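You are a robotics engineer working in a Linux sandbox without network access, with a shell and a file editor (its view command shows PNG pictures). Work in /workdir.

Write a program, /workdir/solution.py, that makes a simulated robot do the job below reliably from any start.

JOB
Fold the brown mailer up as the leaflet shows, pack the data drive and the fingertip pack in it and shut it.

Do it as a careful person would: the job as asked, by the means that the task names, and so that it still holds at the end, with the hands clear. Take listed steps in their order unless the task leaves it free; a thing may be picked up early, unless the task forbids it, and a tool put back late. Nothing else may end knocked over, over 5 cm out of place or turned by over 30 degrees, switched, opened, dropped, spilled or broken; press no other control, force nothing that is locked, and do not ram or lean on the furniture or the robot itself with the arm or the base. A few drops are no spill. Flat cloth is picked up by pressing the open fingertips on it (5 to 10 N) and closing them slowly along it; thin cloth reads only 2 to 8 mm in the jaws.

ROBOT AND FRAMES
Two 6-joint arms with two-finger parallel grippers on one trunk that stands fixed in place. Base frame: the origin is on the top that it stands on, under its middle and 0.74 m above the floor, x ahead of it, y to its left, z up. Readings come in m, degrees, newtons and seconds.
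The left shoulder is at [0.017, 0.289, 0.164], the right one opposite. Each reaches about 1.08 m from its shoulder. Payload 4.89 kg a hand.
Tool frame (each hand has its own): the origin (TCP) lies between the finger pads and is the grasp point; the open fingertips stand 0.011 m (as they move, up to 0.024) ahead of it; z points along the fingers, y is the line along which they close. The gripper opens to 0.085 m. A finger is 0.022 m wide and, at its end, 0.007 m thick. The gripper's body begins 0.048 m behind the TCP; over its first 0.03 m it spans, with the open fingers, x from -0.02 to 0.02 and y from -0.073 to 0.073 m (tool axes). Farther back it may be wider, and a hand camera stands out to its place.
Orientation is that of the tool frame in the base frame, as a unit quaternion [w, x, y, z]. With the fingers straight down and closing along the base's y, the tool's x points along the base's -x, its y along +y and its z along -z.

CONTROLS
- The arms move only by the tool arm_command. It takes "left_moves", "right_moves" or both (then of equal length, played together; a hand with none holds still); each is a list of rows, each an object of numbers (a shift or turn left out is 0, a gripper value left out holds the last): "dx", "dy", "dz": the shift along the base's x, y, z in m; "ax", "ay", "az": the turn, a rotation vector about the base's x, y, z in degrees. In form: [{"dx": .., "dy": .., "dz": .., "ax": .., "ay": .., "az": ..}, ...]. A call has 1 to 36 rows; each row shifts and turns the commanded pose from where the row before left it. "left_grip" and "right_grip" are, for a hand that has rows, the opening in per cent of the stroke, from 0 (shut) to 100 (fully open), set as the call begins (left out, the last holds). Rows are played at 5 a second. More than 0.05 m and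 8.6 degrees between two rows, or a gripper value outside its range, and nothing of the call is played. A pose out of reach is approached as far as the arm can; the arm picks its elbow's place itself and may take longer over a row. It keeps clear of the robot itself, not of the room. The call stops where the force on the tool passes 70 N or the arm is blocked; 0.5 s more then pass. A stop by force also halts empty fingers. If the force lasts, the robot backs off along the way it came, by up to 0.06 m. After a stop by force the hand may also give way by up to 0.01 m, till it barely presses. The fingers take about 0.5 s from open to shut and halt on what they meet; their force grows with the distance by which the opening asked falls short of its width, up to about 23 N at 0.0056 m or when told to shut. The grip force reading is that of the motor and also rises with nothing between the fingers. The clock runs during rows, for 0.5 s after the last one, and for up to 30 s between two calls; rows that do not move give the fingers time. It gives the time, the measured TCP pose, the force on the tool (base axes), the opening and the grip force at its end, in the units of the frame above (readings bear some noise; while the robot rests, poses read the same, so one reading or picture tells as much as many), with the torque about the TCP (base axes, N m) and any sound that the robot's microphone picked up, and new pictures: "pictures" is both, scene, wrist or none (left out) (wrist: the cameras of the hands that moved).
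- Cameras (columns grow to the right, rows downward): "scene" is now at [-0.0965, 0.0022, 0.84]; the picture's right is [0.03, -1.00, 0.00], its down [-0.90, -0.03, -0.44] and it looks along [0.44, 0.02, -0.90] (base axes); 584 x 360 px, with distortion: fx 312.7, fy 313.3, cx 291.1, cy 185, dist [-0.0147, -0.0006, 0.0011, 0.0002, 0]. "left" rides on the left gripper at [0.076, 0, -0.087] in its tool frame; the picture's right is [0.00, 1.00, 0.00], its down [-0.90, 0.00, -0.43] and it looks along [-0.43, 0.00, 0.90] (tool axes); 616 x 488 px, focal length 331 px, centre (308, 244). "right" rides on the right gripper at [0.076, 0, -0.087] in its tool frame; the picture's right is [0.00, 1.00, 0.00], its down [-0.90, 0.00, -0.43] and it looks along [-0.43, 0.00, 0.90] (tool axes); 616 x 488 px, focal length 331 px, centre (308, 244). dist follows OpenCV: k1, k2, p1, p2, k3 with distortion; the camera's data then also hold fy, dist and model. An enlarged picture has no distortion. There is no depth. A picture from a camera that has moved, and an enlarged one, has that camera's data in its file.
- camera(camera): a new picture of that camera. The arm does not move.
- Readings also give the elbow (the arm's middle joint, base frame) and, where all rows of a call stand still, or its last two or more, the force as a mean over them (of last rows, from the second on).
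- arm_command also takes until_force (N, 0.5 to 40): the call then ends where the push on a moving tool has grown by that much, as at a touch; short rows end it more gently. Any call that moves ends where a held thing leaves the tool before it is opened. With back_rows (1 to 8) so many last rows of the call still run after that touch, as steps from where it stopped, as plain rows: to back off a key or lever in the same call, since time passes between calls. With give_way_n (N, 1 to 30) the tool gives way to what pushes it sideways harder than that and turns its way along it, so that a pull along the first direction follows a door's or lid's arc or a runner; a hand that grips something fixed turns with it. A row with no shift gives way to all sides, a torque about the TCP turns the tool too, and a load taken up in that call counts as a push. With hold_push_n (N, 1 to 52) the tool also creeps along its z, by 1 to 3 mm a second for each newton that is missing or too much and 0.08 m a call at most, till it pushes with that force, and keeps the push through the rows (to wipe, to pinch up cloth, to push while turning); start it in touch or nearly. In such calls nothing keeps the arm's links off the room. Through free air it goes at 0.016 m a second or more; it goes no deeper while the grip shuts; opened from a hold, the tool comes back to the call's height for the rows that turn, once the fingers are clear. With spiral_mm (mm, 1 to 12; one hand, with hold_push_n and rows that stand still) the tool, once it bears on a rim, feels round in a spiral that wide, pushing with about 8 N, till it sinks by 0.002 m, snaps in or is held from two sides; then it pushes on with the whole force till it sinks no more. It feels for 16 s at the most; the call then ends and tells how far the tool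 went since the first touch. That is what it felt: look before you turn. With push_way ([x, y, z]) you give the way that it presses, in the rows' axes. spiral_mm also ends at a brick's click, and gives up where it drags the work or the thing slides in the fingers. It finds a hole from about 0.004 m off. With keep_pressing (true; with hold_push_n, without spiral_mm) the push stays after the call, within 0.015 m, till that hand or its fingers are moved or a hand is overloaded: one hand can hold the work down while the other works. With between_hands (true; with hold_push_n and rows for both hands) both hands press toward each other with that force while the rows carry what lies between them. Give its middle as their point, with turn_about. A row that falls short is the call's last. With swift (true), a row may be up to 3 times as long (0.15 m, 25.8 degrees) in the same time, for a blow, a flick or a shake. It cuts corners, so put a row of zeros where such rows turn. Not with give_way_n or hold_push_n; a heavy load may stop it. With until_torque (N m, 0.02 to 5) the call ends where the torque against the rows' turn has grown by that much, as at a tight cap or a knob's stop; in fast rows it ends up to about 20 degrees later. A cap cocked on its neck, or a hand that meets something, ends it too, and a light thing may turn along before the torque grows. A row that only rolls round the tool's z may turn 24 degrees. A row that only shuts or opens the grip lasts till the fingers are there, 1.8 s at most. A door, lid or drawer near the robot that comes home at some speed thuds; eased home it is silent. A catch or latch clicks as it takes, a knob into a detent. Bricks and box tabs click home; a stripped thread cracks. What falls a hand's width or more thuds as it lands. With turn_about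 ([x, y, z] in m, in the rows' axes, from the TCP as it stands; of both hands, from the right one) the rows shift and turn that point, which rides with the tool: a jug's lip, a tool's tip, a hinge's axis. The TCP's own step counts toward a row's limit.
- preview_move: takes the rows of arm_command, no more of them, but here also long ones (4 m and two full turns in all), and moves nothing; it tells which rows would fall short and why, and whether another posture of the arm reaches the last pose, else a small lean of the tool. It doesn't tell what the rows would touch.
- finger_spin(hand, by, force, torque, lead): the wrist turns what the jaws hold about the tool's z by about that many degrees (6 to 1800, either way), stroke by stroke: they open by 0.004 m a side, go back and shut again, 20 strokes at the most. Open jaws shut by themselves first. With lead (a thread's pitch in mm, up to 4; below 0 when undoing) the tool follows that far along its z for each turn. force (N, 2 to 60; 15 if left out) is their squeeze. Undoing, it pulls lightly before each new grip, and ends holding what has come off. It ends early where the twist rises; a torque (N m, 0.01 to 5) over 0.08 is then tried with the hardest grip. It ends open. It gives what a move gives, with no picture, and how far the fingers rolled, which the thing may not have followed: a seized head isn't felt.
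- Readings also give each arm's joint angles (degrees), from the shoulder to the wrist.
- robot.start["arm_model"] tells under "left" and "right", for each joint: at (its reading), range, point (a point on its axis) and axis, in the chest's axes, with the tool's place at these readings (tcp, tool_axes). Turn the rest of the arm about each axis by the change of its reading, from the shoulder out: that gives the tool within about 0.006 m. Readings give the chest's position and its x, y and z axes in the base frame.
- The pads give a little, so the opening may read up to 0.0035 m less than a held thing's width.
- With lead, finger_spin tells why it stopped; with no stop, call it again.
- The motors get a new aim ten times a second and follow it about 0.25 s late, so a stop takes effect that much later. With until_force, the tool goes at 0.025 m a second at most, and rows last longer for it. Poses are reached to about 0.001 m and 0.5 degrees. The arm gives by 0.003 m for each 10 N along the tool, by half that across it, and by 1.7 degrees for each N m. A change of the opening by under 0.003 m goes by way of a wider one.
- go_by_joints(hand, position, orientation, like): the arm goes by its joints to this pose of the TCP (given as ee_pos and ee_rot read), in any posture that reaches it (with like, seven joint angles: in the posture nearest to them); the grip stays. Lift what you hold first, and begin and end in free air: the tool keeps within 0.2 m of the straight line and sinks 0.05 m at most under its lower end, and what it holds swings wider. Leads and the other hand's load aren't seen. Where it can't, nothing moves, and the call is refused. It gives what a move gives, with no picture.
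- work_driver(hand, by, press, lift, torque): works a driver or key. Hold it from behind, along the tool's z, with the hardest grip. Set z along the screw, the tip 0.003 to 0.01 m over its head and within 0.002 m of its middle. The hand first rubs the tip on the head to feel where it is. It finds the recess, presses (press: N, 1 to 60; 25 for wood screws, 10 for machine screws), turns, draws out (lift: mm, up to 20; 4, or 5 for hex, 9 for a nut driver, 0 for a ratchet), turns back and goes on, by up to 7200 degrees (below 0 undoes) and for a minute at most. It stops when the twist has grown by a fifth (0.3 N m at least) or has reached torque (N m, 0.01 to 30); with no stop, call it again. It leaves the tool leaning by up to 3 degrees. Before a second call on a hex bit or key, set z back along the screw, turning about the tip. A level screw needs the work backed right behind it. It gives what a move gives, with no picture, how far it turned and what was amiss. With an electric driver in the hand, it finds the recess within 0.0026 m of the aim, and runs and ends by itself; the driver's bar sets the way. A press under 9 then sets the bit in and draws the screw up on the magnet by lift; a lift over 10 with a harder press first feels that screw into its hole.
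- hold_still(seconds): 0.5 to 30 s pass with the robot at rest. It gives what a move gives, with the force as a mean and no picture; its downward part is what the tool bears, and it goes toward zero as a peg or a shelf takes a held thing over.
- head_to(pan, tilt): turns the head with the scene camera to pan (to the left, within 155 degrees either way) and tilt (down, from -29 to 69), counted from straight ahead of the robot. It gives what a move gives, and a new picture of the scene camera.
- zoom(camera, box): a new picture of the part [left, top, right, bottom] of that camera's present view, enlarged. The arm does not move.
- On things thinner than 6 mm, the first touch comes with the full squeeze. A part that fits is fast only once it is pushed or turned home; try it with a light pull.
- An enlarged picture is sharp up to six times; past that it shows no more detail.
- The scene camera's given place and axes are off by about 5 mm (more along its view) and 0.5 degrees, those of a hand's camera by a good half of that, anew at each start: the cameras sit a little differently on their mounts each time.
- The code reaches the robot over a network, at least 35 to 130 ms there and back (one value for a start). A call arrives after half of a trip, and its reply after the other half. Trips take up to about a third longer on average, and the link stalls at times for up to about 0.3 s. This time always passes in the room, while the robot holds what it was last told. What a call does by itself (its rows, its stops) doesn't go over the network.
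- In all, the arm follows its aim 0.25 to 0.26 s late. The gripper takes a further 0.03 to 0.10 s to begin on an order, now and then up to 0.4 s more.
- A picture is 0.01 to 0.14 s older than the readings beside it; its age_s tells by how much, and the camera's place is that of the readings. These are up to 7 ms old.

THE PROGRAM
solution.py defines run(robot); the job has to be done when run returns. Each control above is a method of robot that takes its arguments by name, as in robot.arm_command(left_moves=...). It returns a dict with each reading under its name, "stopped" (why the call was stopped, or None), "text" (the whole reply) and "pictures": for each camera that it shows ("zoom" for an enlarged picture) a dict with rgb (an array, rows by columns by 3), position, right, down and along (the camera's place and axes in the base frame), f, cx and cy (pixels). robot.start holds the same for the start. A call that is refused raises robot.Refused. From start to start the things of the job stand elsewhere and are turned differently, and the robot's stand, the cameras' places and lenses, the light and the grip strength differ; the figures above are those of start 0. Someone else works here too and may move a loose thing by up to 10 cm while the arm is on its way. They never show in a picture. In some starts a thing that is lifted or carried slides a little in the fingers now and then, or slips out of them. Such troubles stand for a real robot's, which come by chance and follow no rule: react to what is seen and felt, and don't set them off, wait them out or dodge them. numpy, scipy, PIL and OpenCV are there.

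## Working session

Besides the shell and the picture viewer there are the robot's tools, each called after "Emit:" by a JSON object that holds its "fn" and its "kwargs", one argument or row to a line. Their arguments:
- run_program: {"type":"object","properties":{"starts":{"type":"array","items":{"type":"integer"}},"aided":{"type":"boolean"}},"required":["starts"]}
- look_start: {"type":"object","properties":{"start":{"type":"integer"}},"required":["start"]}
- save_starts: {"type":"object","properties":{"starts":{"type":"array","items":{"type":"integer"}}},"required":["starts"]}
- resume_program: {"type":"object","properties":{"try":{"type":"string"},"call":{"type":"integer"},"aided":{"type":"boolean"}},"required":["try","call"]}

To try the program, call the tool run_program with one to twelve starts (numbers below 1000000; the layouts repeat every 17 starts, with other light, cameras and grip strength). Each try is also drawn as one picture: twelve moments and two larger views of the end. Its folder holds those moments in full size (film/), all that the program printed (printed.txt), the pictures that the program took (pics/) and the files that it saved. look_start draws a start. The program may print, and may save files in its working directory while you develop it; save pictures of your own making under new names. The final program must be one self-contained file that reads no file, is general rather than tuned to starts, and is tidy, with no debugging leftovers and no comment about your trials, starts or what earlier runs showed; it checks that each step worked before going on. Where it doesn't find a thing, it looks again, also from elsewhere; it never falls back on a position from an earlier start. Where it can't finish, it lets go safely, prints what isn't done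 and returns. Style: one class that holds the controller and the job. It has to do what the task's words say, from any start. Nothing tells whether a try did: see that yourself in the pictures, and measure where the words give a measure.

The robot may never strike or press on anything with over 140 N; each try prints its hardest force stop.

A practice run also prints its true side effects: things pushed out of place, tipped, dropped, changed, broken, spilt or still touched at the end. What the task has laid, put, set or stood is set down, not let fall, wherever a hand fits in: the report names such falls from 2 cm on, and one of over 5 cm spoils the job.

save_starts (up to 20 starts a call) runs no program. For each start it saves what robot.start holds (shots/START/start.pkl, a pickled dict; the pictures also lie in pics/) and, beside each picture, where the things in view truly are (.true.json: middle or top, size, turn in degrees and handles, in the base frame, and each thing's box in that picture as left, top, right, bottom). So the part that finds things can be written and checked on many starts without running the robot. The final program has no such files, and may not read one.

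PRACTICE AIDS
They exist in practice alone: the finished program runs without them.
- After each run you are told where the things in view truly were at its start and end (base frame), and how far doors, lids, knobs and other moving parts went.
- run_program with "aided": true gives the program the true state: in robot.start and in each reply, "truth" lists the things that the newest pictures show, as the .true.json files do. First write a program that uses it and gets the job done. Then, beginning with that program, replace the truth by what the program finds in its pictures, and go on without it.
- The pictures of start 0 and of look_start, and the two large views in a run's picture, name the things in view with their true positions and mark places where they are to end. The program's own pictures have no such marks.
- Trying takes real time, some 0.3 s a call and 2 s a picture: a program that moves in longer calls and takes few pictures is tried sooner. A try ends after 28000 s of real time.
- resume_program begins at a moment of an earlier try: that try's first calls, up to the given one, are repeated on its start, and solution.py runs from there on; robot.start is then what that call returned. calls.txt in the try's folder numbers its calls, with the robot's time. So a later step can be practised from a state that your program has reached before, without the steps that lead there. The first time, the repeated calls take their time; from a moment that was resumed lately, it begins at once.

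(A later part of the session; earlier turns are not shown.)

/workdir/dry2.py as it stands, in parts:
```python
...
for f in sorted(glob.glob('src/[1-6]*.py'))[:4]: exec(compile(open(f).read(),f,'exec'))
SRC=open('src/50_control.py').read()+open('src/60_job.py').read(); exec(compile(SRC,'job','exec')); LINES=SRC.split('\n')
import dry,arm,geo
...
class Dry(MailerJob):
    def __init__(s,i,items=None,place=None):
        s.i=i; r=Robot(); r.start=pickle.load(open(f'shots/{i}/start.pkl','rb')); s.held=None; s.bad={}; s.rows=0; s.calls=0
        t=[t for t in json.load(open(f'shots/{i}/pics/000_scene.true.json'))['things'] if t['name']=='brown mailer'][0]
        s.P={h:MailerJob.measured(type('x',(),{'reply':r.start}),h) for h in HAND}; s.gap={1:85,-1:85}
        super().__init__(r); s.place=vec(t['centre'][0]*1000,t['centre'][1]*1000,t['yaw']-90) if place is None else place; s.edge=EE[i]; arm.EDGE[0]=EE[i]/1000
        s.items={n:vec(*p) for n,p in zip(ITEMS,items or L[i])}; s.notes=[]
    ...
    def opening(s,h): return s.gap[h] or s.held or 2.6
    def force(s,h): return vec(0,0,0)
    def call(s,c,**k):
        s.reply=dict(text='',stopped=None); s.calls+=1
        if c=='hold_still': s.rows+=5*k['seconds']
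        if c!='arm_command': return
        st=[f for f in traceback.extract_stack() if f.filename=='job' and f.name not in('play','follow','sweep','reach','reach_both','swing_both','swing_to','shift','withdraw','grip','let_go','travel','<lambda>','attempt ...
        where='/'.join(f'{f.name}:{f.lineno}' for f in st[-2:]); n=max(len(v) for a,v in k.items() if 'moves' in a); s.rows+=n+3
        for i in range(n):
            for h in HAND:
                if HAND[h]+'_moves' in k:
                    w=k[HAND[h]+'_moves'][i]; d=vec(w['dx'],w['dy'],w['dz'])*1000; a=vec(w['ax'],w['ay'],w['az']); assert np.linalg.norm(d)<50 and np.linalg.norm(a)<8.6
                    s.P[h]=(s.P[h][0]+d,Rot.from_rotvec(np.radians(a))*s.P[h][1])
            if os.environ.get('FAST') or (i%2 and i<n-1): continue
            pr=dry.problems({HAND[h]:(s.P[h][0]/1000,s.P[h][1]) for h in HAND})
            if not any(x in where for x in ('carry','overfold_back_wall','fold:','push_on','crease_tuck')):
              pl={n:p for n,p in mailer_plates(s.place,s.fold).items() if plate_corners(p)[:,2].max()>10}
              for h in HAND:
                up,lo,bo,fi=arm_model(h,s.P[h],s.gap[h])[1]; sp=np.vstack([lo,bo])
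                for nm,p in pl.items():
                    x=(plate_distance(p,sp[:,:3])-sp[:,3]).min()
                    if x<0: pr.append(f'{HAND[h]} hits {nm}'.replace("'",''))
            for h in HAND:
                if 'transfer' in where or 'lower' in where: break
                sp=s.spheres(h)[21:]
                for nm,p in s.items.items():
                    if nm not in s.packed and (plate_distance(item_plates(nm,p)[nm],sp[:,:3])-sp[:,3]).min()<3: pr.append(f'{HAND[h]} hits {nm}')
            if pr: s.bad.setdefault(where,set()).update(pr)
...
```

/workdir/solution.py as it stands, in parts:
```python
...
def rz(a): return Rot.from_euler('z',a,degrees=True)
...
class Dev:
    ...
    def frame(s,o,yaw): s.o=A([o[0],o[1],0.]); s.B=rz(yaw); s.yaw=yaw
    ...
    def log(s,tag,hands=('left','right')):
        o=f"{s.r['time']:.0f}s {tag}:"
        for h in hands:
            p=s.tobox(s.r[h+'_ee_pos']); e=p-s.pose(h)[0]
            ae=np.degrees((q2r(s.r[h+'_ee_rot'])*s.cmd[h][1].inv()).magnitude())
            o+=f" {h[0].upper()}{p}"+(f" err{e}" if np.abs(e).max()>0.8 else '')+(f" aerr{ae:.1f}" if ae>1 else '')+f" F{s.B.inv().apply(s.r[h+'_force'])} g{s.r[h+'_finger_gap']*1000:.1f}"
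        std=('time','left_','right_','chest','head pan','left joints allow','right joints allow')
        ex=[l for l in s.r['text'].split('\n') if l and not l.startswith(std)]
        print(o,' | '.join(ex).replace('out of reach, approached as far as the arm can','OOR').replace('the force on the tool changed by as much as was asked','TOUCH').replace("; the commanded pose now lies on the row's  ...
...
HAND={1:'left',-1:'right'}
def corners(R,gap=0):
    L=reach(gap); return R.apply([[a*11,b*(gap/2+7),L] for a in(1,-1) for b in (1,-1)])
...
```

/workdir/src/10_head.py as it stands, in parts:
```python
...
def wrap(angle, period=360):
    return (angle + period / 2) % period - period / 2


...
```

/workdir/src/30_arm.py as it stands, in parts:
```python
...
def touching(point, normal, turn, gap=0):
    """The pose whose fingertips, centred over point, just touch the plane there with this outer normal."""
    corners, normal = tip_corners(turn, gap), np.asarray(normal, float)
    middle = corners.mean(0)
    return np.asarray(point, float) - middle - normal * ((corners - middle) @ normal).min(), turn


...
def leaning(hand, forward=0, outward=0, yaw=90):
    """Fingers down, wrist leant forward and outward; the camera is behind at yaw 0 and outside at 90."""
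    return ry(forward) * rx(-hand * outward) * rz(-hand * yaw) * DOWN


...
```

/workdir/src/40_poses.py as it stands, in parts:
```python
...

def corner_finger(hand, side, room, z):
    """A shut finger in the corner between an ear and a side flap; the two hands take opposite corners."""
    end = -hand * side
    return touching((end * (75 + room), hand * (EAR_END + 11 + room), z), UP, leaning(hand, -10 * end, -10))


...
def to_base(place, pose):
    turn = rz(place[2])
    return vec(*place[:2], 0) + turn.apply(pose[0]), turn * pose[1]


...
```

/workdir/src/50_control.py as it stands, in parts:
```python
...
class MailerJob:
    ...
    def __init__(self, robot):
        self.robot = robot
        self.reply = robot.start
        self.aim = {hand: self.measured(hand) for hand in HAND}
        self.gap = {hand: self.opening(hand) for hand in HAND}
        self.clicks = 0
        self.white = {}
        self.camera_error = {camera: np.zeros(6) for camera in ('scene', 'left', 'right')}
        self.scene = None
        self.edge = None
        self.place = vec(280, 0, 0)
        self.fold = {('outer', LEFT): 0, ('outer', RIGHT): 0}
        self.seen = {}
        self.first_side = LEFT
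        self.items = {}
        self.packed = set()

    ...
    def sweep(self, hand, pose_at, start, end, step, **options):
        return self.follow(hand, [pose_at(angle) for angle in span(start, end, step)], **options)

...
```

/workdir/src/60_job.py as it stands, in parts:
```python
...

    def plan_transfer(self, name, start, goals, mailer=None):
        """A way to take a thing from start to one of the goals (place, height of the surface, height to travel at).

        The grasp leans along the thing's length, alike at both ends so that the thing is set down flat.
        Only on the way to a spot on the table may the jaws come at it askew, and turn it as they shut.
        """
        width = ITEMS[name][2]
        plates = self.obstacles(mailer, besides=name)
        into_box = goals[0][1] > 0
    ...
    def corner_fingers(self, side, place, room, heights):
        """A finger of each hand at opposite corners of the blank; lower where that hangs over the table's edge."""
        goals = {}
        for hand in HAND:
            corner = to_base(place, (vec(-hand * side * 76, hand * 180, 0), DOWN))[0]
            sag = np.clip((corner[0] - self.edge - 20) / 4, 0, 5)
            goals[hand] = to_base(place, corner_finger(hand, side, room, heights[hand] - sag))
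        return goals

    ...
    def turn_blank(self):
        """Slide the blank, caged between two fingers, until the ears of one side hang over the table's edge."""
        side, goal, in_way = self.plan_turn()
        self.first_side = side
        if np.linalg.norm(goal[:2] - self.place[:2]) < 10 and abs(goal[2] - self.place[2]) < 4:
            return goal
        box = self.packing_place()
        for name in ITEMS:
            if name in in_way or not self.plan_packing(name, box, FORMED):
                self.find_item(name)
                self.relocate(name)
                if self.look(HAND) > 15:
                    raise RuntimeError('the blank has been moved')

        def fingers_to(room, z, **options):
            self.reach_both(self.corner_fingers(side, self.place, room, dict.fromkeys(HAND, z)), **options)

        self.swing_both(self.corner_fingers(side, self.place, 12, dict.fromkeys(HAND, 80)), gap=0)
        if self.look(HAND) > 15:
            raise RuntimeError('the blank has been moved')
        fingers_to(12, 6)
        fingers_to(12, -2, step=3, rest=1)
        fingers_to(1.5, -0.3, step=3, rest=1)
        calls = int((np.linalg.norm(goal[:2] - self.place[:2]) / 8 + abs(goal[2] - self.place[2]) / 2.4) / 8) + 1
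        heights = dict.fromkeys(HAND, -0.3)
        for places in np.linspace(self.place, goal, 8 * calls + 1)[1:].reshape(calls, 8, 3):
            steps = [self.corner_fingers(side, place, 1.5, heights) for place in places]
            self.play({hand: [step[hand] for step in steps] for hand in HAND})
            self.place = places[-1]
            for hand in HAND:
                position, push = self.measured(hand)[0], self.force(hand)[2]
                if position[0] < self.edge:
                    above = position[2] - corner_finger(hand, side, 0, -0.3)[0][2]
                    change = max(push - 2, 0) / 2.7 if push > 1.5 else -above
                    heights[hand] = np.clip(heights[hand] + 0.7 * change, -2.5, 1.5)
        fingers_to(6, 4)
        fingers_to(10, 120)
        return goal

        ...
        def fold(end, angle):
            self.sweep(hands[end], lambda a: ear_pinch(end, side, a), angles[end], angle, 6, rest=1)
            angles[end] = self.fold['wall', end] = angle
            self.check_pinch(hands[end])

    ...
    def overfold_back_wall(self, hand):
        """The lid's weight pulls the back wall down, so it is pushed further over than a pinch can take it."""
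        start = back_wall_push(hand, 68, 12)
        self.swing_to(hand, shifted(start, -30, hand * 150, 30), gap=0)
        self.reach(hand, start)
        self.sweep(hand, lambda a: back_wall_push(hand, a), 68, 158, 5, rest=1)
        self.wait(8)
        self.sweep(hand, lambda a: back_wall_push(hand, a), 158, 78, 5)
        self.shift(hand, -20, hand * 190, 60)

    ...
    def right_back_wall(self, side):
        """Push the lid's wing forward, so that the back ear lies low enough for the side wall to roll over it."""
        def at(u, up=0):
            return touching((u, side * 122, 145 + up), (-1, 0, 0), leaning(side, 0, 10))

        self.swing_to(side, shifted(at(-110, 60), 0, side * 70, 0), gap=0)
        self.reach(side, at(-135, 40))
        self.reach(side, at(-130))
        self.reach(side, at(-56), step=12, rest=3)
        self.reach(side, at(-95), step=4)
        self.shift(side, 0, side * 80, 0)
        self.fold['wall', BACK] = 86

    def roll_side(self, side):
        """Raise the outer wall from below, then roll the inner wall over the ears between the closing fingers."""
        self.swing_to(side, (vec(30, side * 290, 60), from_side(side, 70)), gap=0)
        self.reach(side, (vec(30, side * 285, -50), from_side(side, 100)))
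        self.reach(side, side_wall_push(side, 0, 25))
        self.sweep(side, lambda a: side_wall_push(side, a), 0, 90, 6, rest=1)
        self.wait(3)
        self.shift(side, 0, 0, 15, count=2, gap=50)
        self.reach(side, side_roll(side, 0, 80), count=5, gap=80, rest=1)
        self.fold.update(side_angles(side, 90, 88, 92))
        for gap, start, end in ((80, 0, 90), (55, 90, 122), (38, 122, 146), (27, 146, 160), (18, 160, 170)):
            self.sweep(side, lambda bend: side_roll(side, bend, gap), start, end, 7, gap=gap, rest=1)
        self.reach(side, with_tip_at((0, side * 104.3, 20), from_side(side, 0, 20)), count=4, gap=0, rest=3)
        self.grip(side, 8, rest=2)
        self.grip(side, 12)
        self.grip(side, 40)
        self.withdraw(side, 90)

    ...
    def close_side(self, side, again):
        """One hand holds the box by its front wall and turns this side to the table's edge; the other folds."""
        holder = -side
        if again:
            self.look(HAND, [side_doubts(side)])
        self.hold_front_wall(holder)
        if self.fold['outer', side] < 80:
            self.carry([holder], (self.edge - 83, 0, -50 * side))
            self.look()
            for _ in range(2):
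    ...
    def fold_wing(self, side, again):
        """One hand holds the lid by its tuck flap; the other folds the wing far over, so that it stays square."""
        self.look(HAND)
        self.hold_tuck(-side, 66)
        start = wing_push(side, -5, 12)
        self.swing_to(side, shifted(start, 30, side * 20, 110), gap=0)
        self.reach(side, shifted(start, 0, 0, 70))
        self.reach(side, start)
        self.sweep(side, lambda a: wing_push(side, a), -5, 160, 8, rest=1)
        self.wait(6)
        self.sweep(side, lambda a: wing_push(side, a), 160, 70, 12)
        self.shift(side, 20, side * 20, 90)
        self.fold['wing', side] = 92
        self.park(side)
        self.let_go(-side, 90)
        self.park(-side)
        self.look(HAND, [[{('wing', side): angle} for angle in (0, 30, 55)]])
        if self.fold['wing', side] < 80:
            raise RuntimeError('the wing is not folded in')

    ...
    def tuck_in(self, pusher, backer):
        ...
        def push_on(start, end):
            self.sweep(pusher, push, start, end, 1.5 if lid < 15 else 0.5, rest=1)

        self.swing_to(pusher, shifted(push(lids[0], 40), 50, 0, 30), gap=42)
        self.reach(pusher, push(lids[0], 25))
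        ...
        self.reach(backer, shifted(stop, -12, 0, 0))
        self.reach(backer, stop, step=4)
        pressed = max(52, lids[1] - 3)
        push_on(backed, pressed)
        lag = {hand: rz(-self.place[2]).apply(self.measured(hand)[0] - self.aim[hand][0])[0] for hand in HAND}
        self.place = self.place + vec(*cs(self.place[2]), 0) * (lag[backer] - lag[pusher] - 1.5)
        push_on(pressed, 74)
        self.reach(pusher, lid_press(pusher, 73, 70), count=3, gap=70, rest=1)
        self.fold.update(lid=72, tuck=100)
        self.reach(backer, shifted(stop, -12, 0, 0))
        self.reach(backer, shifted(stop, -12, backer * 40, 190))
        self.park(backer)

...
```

```bash
cd /workdir; python - <<'E'
s=open('src/40_poses.py').read()
s=s.replace('''def corner_finger(hand, side, room, z):
    """A shut finger in the corner between an ear and a side flap; the two hands take opposite corners."""
    end = -hand * side
    return touching((end * (75 + room), hand * (EAR_END + 11 + room), z), UP, leaning(hand, -10 * end, -10))
''','''def corner_finger(hand, side, room, z, lean):
    """A shut finger in the corner between an ear and a side flap, leant over the card so as not to ride up on it."""
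    end = -hand * side
    return touching((end * (75 + room), hand * (EAR_END + 11 + room), z), UP, leaning(hand, -10 * end, -lean))
''')
open('src/40_poses.py','w').write(s)
s=open('src/60_job.py').read()
s=s.replace('''        """A finger of each hand at opposite corners of the blank; lower where that hangs over the table's edge."""''','''        """A finger of each hand at opposite corners of the blank, in the base frame.

        It is lower where the card sags over the table's edge, and leans more where it is near its own shoulder.
        """''')
s=s.replace('''            goals[hand] = to_base(place, corner_finger(hand, side, room, heights[hand] - sag))''','''            lean = np.interp(np.hypot(corner[0] - 60, corner[1] - 420 * hand), [170, 270], [30, 10])
            goals[hand] = to_base(place, corner_finger(hand, side, room, heights[hand] - sag, lean))''')
s=s.replace('''                    above = position[2] - corner_finger(hand, side, 0, -0.3)[0][2]
''','''                    above = position[2] - self.aim[hand][0][2] + heights[hand] + 0.3
''')
s=s.replace('''            self.sweep(pusher, push, start, end, 1.5 if lid < 15 else 0.5, rest=1)
''','''            self.sweep(pusher, push, start, end, 1.5 if lid < 15 else 0.5, rest=1)
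            self.fold.update(lid=end - 4, tuck=np.interp(end, lids, tucks))
''')
s=s.replace("        self.fold.update(lid=72, tuck=100)\n","")
open('src/60_job.py','w').write(s)
E
(python dry2.py 2 3 > tmp/d1.txt &  python dry2.py 4 11 > tmp/d2.txt; wait); cat tmp/d1.txt tmp/d2.txt
cat > src/dev.py <<'E'


# ================= dev only
import pickle, sys, time
np.set_printoptions(precision=0, suppress=True, linewidth=200)
SHORT = {'front wall': ('wall', 1), 'back wall': ('wall', -1), 'lid': 'lid', 'tuck flap': 'tuck'}
for _n, _s in (('right', 1), ('left', -1)):
    SHORT.update({_n + ' front ear': ('ear', 1, _s), _n + ' back ear': ('ear', -1, _s), _n + ' outer wall': ('outer', _s),
                  _n + ' wall top': ('top', _s), _n + ' inner wall': ('inner', _s), _n + ' lid wing': ('wing', _s)})
def nm(k):
    if isinstance(k, str): return k
    if k[0] == 'wall': return 'FW' if k[1] > 0 else 'BW'
    if k[0] == 'ear': return ('f' if k[1] > 0 else 'b') + 'e' + '+-'[k[2] < 0]
    return k[0][0].upper() + '+-'[k[1] < 0]
class Spy:
    def __init__(s, robot): s.r = robot; s.start = robot.start; s.Refused = robot.Refused; s.T = {}; s.new = {}; s.n = 0; s.t = 0; s.note(robot.start)
    def note(s, r):
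        tr = r.get('truth') or []
        if isinstance(tr, dict): tr = tr['things']
        for t in tr:
            n = t['name'].replace('brown mailer ', '').replace('brown ', ''); s.T[n] = t; s.new[n] = t
        s.t = r.get('time', s.t)
    def __getattr__(s, name):
        def f(**k):
            r = getattr(s.r, name)(**k); s.n += 1; s.note(r); return r
        return f
class Dev(MailerJob):
    FORCE = 16
    def __init__(s, robot): super().__init__(Spy(robot)); s.logs = []; s.views = []; s.states = {}
    def where(s):
        f = sys._getframe(2); o = []
        while f:
            if f.f_code.co_name not in ('play', 'follow', 'sweep', 'reach', 'reach_both', 'swing_both', 'swing_to', 'shift', 'withdraw', 'grip', 'wait', 'travel', '<lambda>', 'attempt', 'run', 'call', 'look', '<module>'): o.append(f'{f.f_code.co_name}:{f.f_lineno}')
            f = f.f_back
        return o[0] if o else ''
    def say(s, *a): print(f'#{s.robot.n} {s.robot.t:.0f}s', *a)
    def call(s, control, **k):
        super().call(control, **k); r = s.reply
        std = ('time', 'left_', 'right_', 'chest', 'head pan', 'left joints allow', 'right joints allow', 'camera', 'picture')
        ex = ' | '.join(l for l in r['text'].split('\n') if l and not l.startswith(std)) if control != 'head_to' else ''
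        F = {h: s.force(h) for h in HAND}
        if control == 'arm_command' and max(np.linalg.norm(f) for f in F.values()) > s.FORCE or (ex and 'hold' not in control) or 'heard' in ex:
            s.say('f', s.where(), *[f"{HAND[h][0]}{rz(-s.place[2]).apply(F[h])} g{s.opening(h):.0f}" for h in HAND if np.linalg.norm(F[h]) > 4], ex[:150])
    def play(s, *a, **k):
        r = super().play(*a, **k)
        s.states[s.robot.n] = pickle.dumps({n: v for n, v in vars(s).items() if n in ('aim', 'gap', 'white', 'camera_error', 'edge', 'place', 'fold', 'seen', 'first_side', 'items', 'packed')})
        return r
    def make_view(s, camera, picture):
        v = super().make_view(camera, picture); s.views.append(v); return v
    def true_place(s):
        t = s.robot.T.get('mailer')
        return vec(t['centre'][0] * 1000, t['centre'][1] * 1000, t['yaw'] - 90) if t else np.full(3, np.nan)
    def fit_mailer(s, views, place):
        r = super().fit_mailer(views, place); s.share = r[2]; return r
    def keep(s, kind, **k):
        s.logs.append(dict(kind=kind, call=s.robot.n, truth=dict(s.robot.new), views=[{n: (np.clip(x * 180, 0, 255).astype(np.uint8) if n == 'rgb' else x.astype(np.uint8) if n == 'clear' else x) for n, x in v.items() if n not in ('brown', 'blue', 'dark', 'bright')} for v in s.views[-3:]], **k))
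    def look(s, hands=(), doubts=()):
        s.robot.new = {}; s.views = []; before = s.place, dict(s.fold)
        try: return super().look(hands, doubts)
        finally:
            e = s.place - s.true_place(); e[2] = wrap(e[2]); T = {SHORT[n]: t['now'] for n, t in s.robot.new.items() if n in SHORT}
            s.last = getattr(s, 'last', {})
            o = ' '.join(f"{nm(k)}{a:.0f}" + (f"/{s.seen[k]:.0f}" if k in s.seen and abs(s.seen[k] - a) > 6 else '') for k, a in T.items() if abs(a - s.last.get(k, 0)) > 2.5 or (k in s.seen and abs(s.seen[k] - a) > 12))
            s.last.update(T)
            s.say('L', s.where(), s.place, 'moved', s.place - before[0], 'err', e, f'q{s.share:.2f}', o, *[f'{nm(k)}->{v}' for k, v in s.fold.items() if v != before[1].get(k)])
            s.keep('look', before=before, after=(s.place, dict(s.fold), dict(s.seen)), doubts=doubts, where=s.where())
    def spot_item(s, name, views, near=None, least=0.7):
        r = super().spot_item(name, views, near, least); t = s.robot.T.get(name)
        tp = vec(t['centre'][0] * 1000, t['centre'][1] * 1000, t['yaw']) if t else np.full(3, np.nan)
        e = s.items.get(name, np.zeros(3)) - tp; e[2] = wrap(e[2], 180)
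        s.say('I', s.where(), name[:4], r, 'true', tp, 'err', e, 'tilt', t and t['tilt'], 'z', t and t['centre'][2]); s.views = list(views); s.keep('item', name=name, near=near, where=s.where()); s.views = []
        return r
    def survey(s):
        super().survey(); s.say('survey', s.place, 'err', np.round(s.place - s.true_place(), 1).tolist(), 'edge', s.edge)
    def plan_turn(s):
        r = super().plan_turn(); s.say('turn', r); return r
    def transfer(s, name, plan):
        s.say('transfer', name[:4], plan['hand'], plan['grasp'], plan['turn'], plan['goal']); super().transfer(name, plan)
    def save(s):
        pickle.dump(s.logs, open('looks.pkl', 'wb')); pickle.dump((s.states, {n: v for n, v in (s.scene or {}).items() if n in ('camera', 'position', 'axes', 'focal', 'centre', 'dist')}), open('states.pkl', 'wb'))
    def restore(s, state, scene):
        vars(s).update(pickle.loads(state)); s.scene = dict(scene, rgb=np.zeros((360, 584, 3)))
def run(robot):
    job = Dev(robot); t = time.process_time()
    try: job.run()
    finally:
        job.say('end cpu', round(time.process_time() - t)); job.save(); robot.head_to(pan=150, tilt=0)
E
cat > mk.sh <<'E'
#!/bin/sh
# mk.sh [final]: builds solution.py from src
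cd /workdir
if [ "$1" = final ]; then cat src/[1-6]*.py > solution.py; else cat src/[1-6]*.py src/dev.py $1 > solution.py; fi
python -c "import ast;ast.parse(open('solution.py').read())"
E
./mk.sh; wc -l solution.py
```

```text
2 438 [ 278. -135.  -26.] side -1 y 30 way []; d:R(25, 180, 0)t0->[281. -35.   0.]; f:L(25, 180, 0)t180->[281.  35.   0.] 229 calls 591s cpu 29 
     fold_wing:686 ['left hits tuck', 'right hits tuck']
3 338 [184. -84. -10.] side 1 y -90 way []; d:R(25, 180, 0)t0->[264. -35.   0.]; f:L(25, 180, 0)t180->[264.  35.   0.] 224 calls 587s cpu 35 
     fold_wing:686 ['left hits tuck', 'right hits tuck']
4 438 [297. 178. -30.] side 1 y -30 way []; d:R(10, 0, 0)t0->[ 300. -405.    0.]; d:R(25, 180, 0)t0->[281. -35.   0.]; f:L(25, 180, 0)t180->[281.  35.   0.] 240 calls 616s cpu 30 
     fold_wing:686 ['left hits tuck', 'right hits tuck']
11 338 [170.  -1. -11.] side 1 y -90 way ['f']; f:L(25, 180, 0)t180->[276. 405.   0.]; d:R(25, 0, 0)t180->[264. -35.   0.]; f:L(25, 180, 0)t0->[264.  35.   0.] 238 calls 605s cpu 28 
     fold_wing:686 ['left hits tuck', 'right hits tuck']
1592 solution.py
```

Emit:
{"fn": "run_program", "kwargs": {
  "starts": [0,11],
  "aided": true
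}}

```text
start 0: the program ran to its end; ended at 585 s after 266 calls; force stops 0; side effects: data drive was dropped, not set down; data drive was let fall 8 cm into its place; picture: runs/036_start0/film.png
truly, at the start (base frame, m): brown mailer middle [0.309, -0.043, 0.002], turned 115.0 degrees; data drive middle [0.298, -0.397, 0.008], turned 86.0 degrees; brown mailer inside top [0.305, -0.045, 0.003], turned 115.0 degrees; fingertip pack middle [0.193, 0.295, 0.01], turned -58.0 degrees; brown mailer front wall middle [0.397, -0.001, 0.002], turned to 0.0 degrees (shut 90.0, open 0.0); brown mailer right front ear middle [0.338, 0.12, 0.002], turned to -0.0 degrees (shut 90.0, open 0.0); brown mailer left front ear middle [0.454, -0.124, 0.002], turned to -0.0 degrees (shut 90.0, open 0.0); brown mailer right outer wall middle [0.249, 0.083, 0.002], turned to 0.0 degrees (shut 90.0, open 0.0); brown mailer left inner wall middle [0.398, -0.232, 0.002], turned to 0.0 degrees (shut 90.0, open 0.0); brown mailer right wall top middle [0.234, 0.115, 0.002], turned to 0.0 degrees (shut 90.0, open 0.0); brown mailer right inner wall middle [0.219, 0.146, 0.002], turned to 0.0 degrees (shut 90.0, open 0.0); brown mailer left wall top middle [0.383, -0.201, 0.002], turned to 0.0 degrees (shut 90.0, open 0.0)
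truly, at the end (base frame, m): brown mailer middle [0.286, 0.0, 0.002], turned 90.0 degrees; data drive middle [0.262, -0.447, 0.008], turned 85.0 degrees; brown mailer inside top [0.282, 0.0, 0.003], turned 90.0 degrees; fingertip pack middle [0.193, 0.295, 0.01], turned -58.0 degrees; brown mailer left lid wing middle [0.211, -0.121, 0.131], turned to 1.2 degrees (shut 90.0, open 0.0); brown mailer left wall top middle [0.285, -0.105, 0.064], turned to 94.2 degrees (shut 90.0, open 0.0); brown mailer right lid wing middle [0.21, 0.12, 0.131], turned to 0.0 degrees (shut 90.0, open 0.0); brown mailer right wall top middle [0.286, 0.105, 0.064], turned to 92.9 degrees (shut 90.0, open 0.0); brown mailer left front ear middle [0.323, -0.105, 0.032], turned to 89.6 degrees (shut 90.0, open 0.0); brown mailer right front ear middle [0.323, 0.105, 0.032], turned to 89.6 degrees (shut 90.0, open 0.0); brown mailer left outer wall middle [0.285, -0.109, 0.033], turned to 89.6 degrees (shut 90.0, open 0.0); brown mailer right outer wall middle [0.286, 0.108, 0.033], turned to 89.6 degrees (shut 90.0, open 0.0); brown mailer left inner wall middle [0.285, -0.102, 0.033], turned to 85.1 degrees (shut 90.0, open 0.0); brown mailer right inner wall middle [0.286, 0.101, 0.033], turned to 86.4 degrees (shut 90.0, open 0.0); brown mailer left back ear middle [0.247, -0.105, 0.034], turned to 89.6 degrees (shut 90.0, open 0.0); brown mailer right back ear middle [0.247, 0.105, 0.034], turned to 89.6 degrees (shut 90.0, open 0.0)
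truly, parts that move: brown mailer front wall turns from 90 (shut) to 0 (open) degrees: 0 at the start, -0.4 to 134.2 on the way, 88.9 at the end; brown mailer right front ear turns from 90 (shut) to 0 (open) degrees: -0 at the start, -0 to 154.2 on the way, 89.6 at the end; brown mailer left front ear turns from 90 (shut) to 0 (open) degrees: -0 at the start, -5.2 to 151.9 on the way, 89.6 at the end; brown mailer right outer wall turns from 90 (shut) to 0 (open) degrees: 0 at the start, 0 to 90.4 on the way, 89.6 at the end; brown mailer left inner wall turns from 90 (shut) to 0 (open) degrees: 0 at the start, 0 to 108.8 on the way, 85.1 at the end; brown mailer right wall top turns from 90 (shut) to 0 (open) degrees: 0 at the start, 0 to 98.7 on the way, 92.9 at the end; brown mailer right inner wall turns from 90 (shut) to 0 (open) degrees: 0 at the start, 0 to 108.6 on the way, 86.4 at the end; brown mailer left wall top turns from 90 (shut) to 0 (open) degrees: 0 at the start, -0.1 to 99.2 on the way, 94.2 at the end
 clear_hands:865 right hand out of reach, approached as far as the arm can: row 1 (row 1: the arm would meet the robot's body; short by 0.013 m and 0.0 degrees)
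#211 478s f clear_hands:867 right hand out of reach, approached as far as the arm can: row 1 (row 1: the arm would meet the robot's body; short by 0.03 m and 0.0 degrees)
While packing the data drive: a pose is out of reach
#217 483s L pack:1121 [285.  -2.  -0.] moved [ 0.  0. -0.] err [-1. -2. -0.] q0.92 
#221 496s I look_inside:1112 data False true [ 262. -447.   85.] err [ 1. -3.  1.] tilt 0 z 0.008
#222 496s I find_item:986 data False true [ 262. -447.   85.] err [ 1. -3.  1.] tilt 0 z 0.008
#225 501s I find_item:993 data True true [ 262. -447.   85.] err [-1. -2.  1.] tilt 0 z 0.008
#226 507s transfer data -1 (35, 180, -8) 0 [281. -37.  -0.]
#228 511s f transfer:1048 right hand out of reach, approached as far as the arm can: row 10 (row 10: the arm would meet the robot's body; short by 0.017 m and 1.0 degrees)
While packing the data drive: a pose is out of reach
#234 516s L pack:1121 [285.  -2.  -0.] moved [ 0. -0. -0.] err [-1. -2. -0.] q0.90 
#238 529s I look_inside:1112 data False true [ 262. -447.   85.] err [-1. -2.  1.] tilt 0 z 0.008
#239 529s I find_item:986 data False true [ 262. -447.   85.] err [-1. -2.  1.] tilt 0 z 0.008
#242 534s I find_item:993 data True true [ 262. -447.   85.] err [-1. -2.  1.] tilt 0 z 0.008
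#243 540s transfer data -1 (35, 180, -8) 0 [281. -37.  -0.]
#245 544s f transfer:1048 right hand out of reach, approached as far as the arm can: row 10 (row 10: the arm would meet the robot's body; short by 0.011 m and 1.0 degrees)
While packing the data drive: a pose is out of reach
#251 549s L pack:1121 [285.  -2.  -0.] moved [-0.  0. -0.] err [-1. -2. -0.] q0.92 
#255 562s I look_inside:1112 data False true [ 262. -447.   85.] err [-1. -2.  1.] tilt 0 z 0.008
#256 562s I find_item:986 data False true [ 262. -447.   85.] err [-1. -2.  1.] tilt 0 z 0.008
#259 568s I find_item:993 data True true [ 262. -447.   85.] err [-1. -3.  1.] tilt 0 z 0.008
#260 574s transfer data -1 (35, 180, -8) 0 [281. -37.  -0.]
#262 577s f transfer:1048 right hand out of reach, approached as far as the arm can: row 10 (row 10: the arm would meet the robot's body; short by 0.012 m and 1.0 degrees)
While packing the data drive: a pose is out of reach
Not done: packing the data drive, packing the fingertip pack, folding the left wing, folding the right wing, shutting the lid
#265 582s end cpu 40

start 11: the program ran to its end; ended at 140 s after 58 calls; force stops 0; side effects: none; picture: runs/036_start11/film.png
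truly, at the start (base frame, m): brown mailer middle [0.17, -0.001, 0.002], turned 79.0 degrees; data drive middle [0.241, -0.348, 0.008], turned 160.0 degrees; brown mailer inside top [0.166, 0.0, 0.003], turned 79.0 degrees; fingertip pack middle [0.04, 0.245, 0.01], turned 109.0 degrees
truly, at the end (base frame, m): brown mailer middle [0.17, -0.001, 0.002], turned 79.0 degrees; data drive middle [0.241, -0.348, 0.008], turned 160.0 degrees; brown mailer inside top [0.166, 0.0, 0.003], turned 79.0 degrees; fingertip pack middle [0.04, 0.245, 0.01], turned 109.0 degrees; brown mailer right inner wall middle [0.211, 0.204, 0.002], turned to 0.0 degrees (shut 90.0, open 0.0); brown mailer right front ear middle [0.291, 0.112, 0.002], turned to -0.0 degrees (shut 90.0, open 0.0); brown mailer left front ear middle [0.239, -0.152, 0.002], turned to -0.0 degrees (shut 90.0, open 0.0); brown mailer right wall top middle [0.204, 0.17, 0.002], turned to 0.0 degrees (shut 90.0, open 0.0); brown mailer right outer wall middle [0.197, 0.136, 0.002], turned to 0.0 degrees (shut 90.0, open 0.0); brown mailer left inner wall middle [0.13, -0.206, 0.002], turned to 0.0 degrees (shut 90.0, open 0.0); brown mailer left wall top middle [0.136, -0.173, 0.002], turned to 0.0 degrees (shut 90.0, open 0.0); brown mailer left outer wall middle [0.143, -0.138, 0.002], turned to 0.0 degrees (shut 90.0, open 0.0); brown mailer front wall middle [0.266, -0.02, 0.002], turned to 0.0 degrees (shut 90.0, open 0.0); brown mailer right back ear middle [0.102, 0.15, 0.002], turned to 0.0 degrees (shut 90.0, open 0.0)
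truly, parts that move: brown mailer right front ear turns from 90 (shut) to 0 (open) degrees: -0 at the start, -0 to -0 on the way, -0 at the end; brown mailer left front ear turns from 90 (shut) to 0 (open) degrees: -0 at the start, -0 to -0 on the way, -0 at the end; brown mailer front wall turns from 90 (shut) to 0 (open) degrees: 0 at the start, 0 to 0 on the way, 0 at the end; brown mailer right wall top turns from 90 (shut) to 0 (open) degrees: 0 at the start, 0 to 0 on the way, 0 at the end; brown mailer right inner wall turns from 90 (shut) to 0 (open) degrees: 0 at the start, 0 to 0 on the way, 0 at the end; brown mailer right outer wall turns from 90 (shut) to 0 (open) degrees: 0 at the start, 0 to 0 on the way, 0 at the end; brown mailer left outer wall turns from 90 (shut) to 0 (open) degrees: 0 at the start, 0 to 0 on the way, 0 at the end; brown mailer left wall top turns from 90 (shut) to 0 (open) degrees: 0 at the start, 0 to 0 on the way, 0 at the end
the arm would meet the robot's body; short by 0.005 m and 2.0 degrees)
While folding the front and back walls: a pose is out of reach
#22 48s L fold_end_walls:1213 [170.  -2. -11.] moved [0. 0. 0.] err [-0. -1. -0.] q0.91 
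#22 48s turn (1, array([275., -90., -90.]), ['fingertip pack'])
#23 48s I find_item:986 fing True true [ 40. 245. 109.] err [-2.  0.  1.] tilt 0 z 0.01
#23 48s transfer fing 1 (25, 180, 0) 0 [276. 405.   0.]
#26 61s f transfer:1048 left hand out of reach, approached as far as the arm can: row 1 (row 1: the arm would meet the robot's body; short by 0.009 m and 3.0 degrees)
While folding the front and back walls: a pose is out of reach
#32 71s L fold_end_walls:1213 [169.  -2. -11.] moved [-0. -0.  0.] err [-1. -1. -0.] q0.91 
#32 71s turn (1, array([275., -90., -90.]), ['fingertip pack'])
#33 71s I find_item:986 fing True true [ 40. 245. 109.] err [-2.  0.  1.] tilt 0 z 0.01
#33 71s transfer fing 1 (25, 180, 0) 0 [276. 405.   0.]
#35 82s f transfer:1048 left hand out of reach, approached as far as the arm can: row 36 (row 36: the arm would meet the robot's body; short by 0.006 m and 2.0 degrees)
While folding the front and back walls: a pose is out of reach
#41 92s L fold_end_walls:1213 [170.  -2. -11.] moved [ 0.  0. -0.] err [-0. -1. -0.] q0.91 
#41 92s turn (1, array([275., -90., -90.]), ['fingertip pack'])
#42 92s I find_item:986 fing True true [ 40. 245. 109.] err [-2.  0.  1.] tilt 0 z 0.01
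#42 92s transfer fing 1 (25, 180, 0) 0 [276. 405.   0.]
#45 105s f transfer:1048 left hand out of reach, approached as far as the arm can: row 1 (row 1: the arm would meet the robot's body; short by 0.009 m and 3.0 degrees)
While folding the front and back walls: a pose is out of reach
#51 115s L fold_end_walls:1213 [170.  -2. -11.] moved [ 0.  0. -0.] err [-0. -1. -0.] q0.91 
#51 115s turn (1, array([275., -90., -90.]), ['fingertip pack'])
#52 115s I find_item:986 fing True true [ 40. 245. 109.] err [-2.  0.  1.] tilt 0 z 0.01
#52 115s transfer fing 1 (25, 180, 0) 0 [276. 405.   0.]
#54 127s f transfer:1048 left hand out of reach, approached as far as the arm can: row 35 (row 35: the arm would meet the robot's body; short by 0.007 m and 3.0 degrees)
While folding the front and back walls: a pose is out of reach
Not done: folding the front and back walls, closing the first side wall, closing the second side wall, packing the data drive, packing the fingertip pack, folding the left wing, folding the right wing, shutting the lid
#57 137s end cpu 25
```

```bash
cd /workdir; ls; wc -l src/*; cat mk.sh
```

```text
__pycache__
arm.py
dry.py
dry2.py
edge.py
exp.py
exp_full.py
exp_side1.py
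fitprev.py
geo.py
last.sh
lib.py
lib_v2.py
mk.sh
mont.py
pics
rect.py
runs
shots
solution.py
src
start0
tmp
  151 src/10_head.py
  223 src/20_pictures.py
  207 src/30_arm.py
  122 src/40_poses.py
  295 src/50_control.py
  507 src/60_job.py
   87 src/dev.py
 1592 total
#!/bin/sh
# mk.sh [final]: builds solution.py from src
cd /workdir
if [ "$1" = final ]; then cat src/[1-6]*.py > solution.py; else cat src/[1-6]*.py src/dev.py $1 > solution.py; fi
python -c "import ast;ast.parse(open('solution.py').read())"
```

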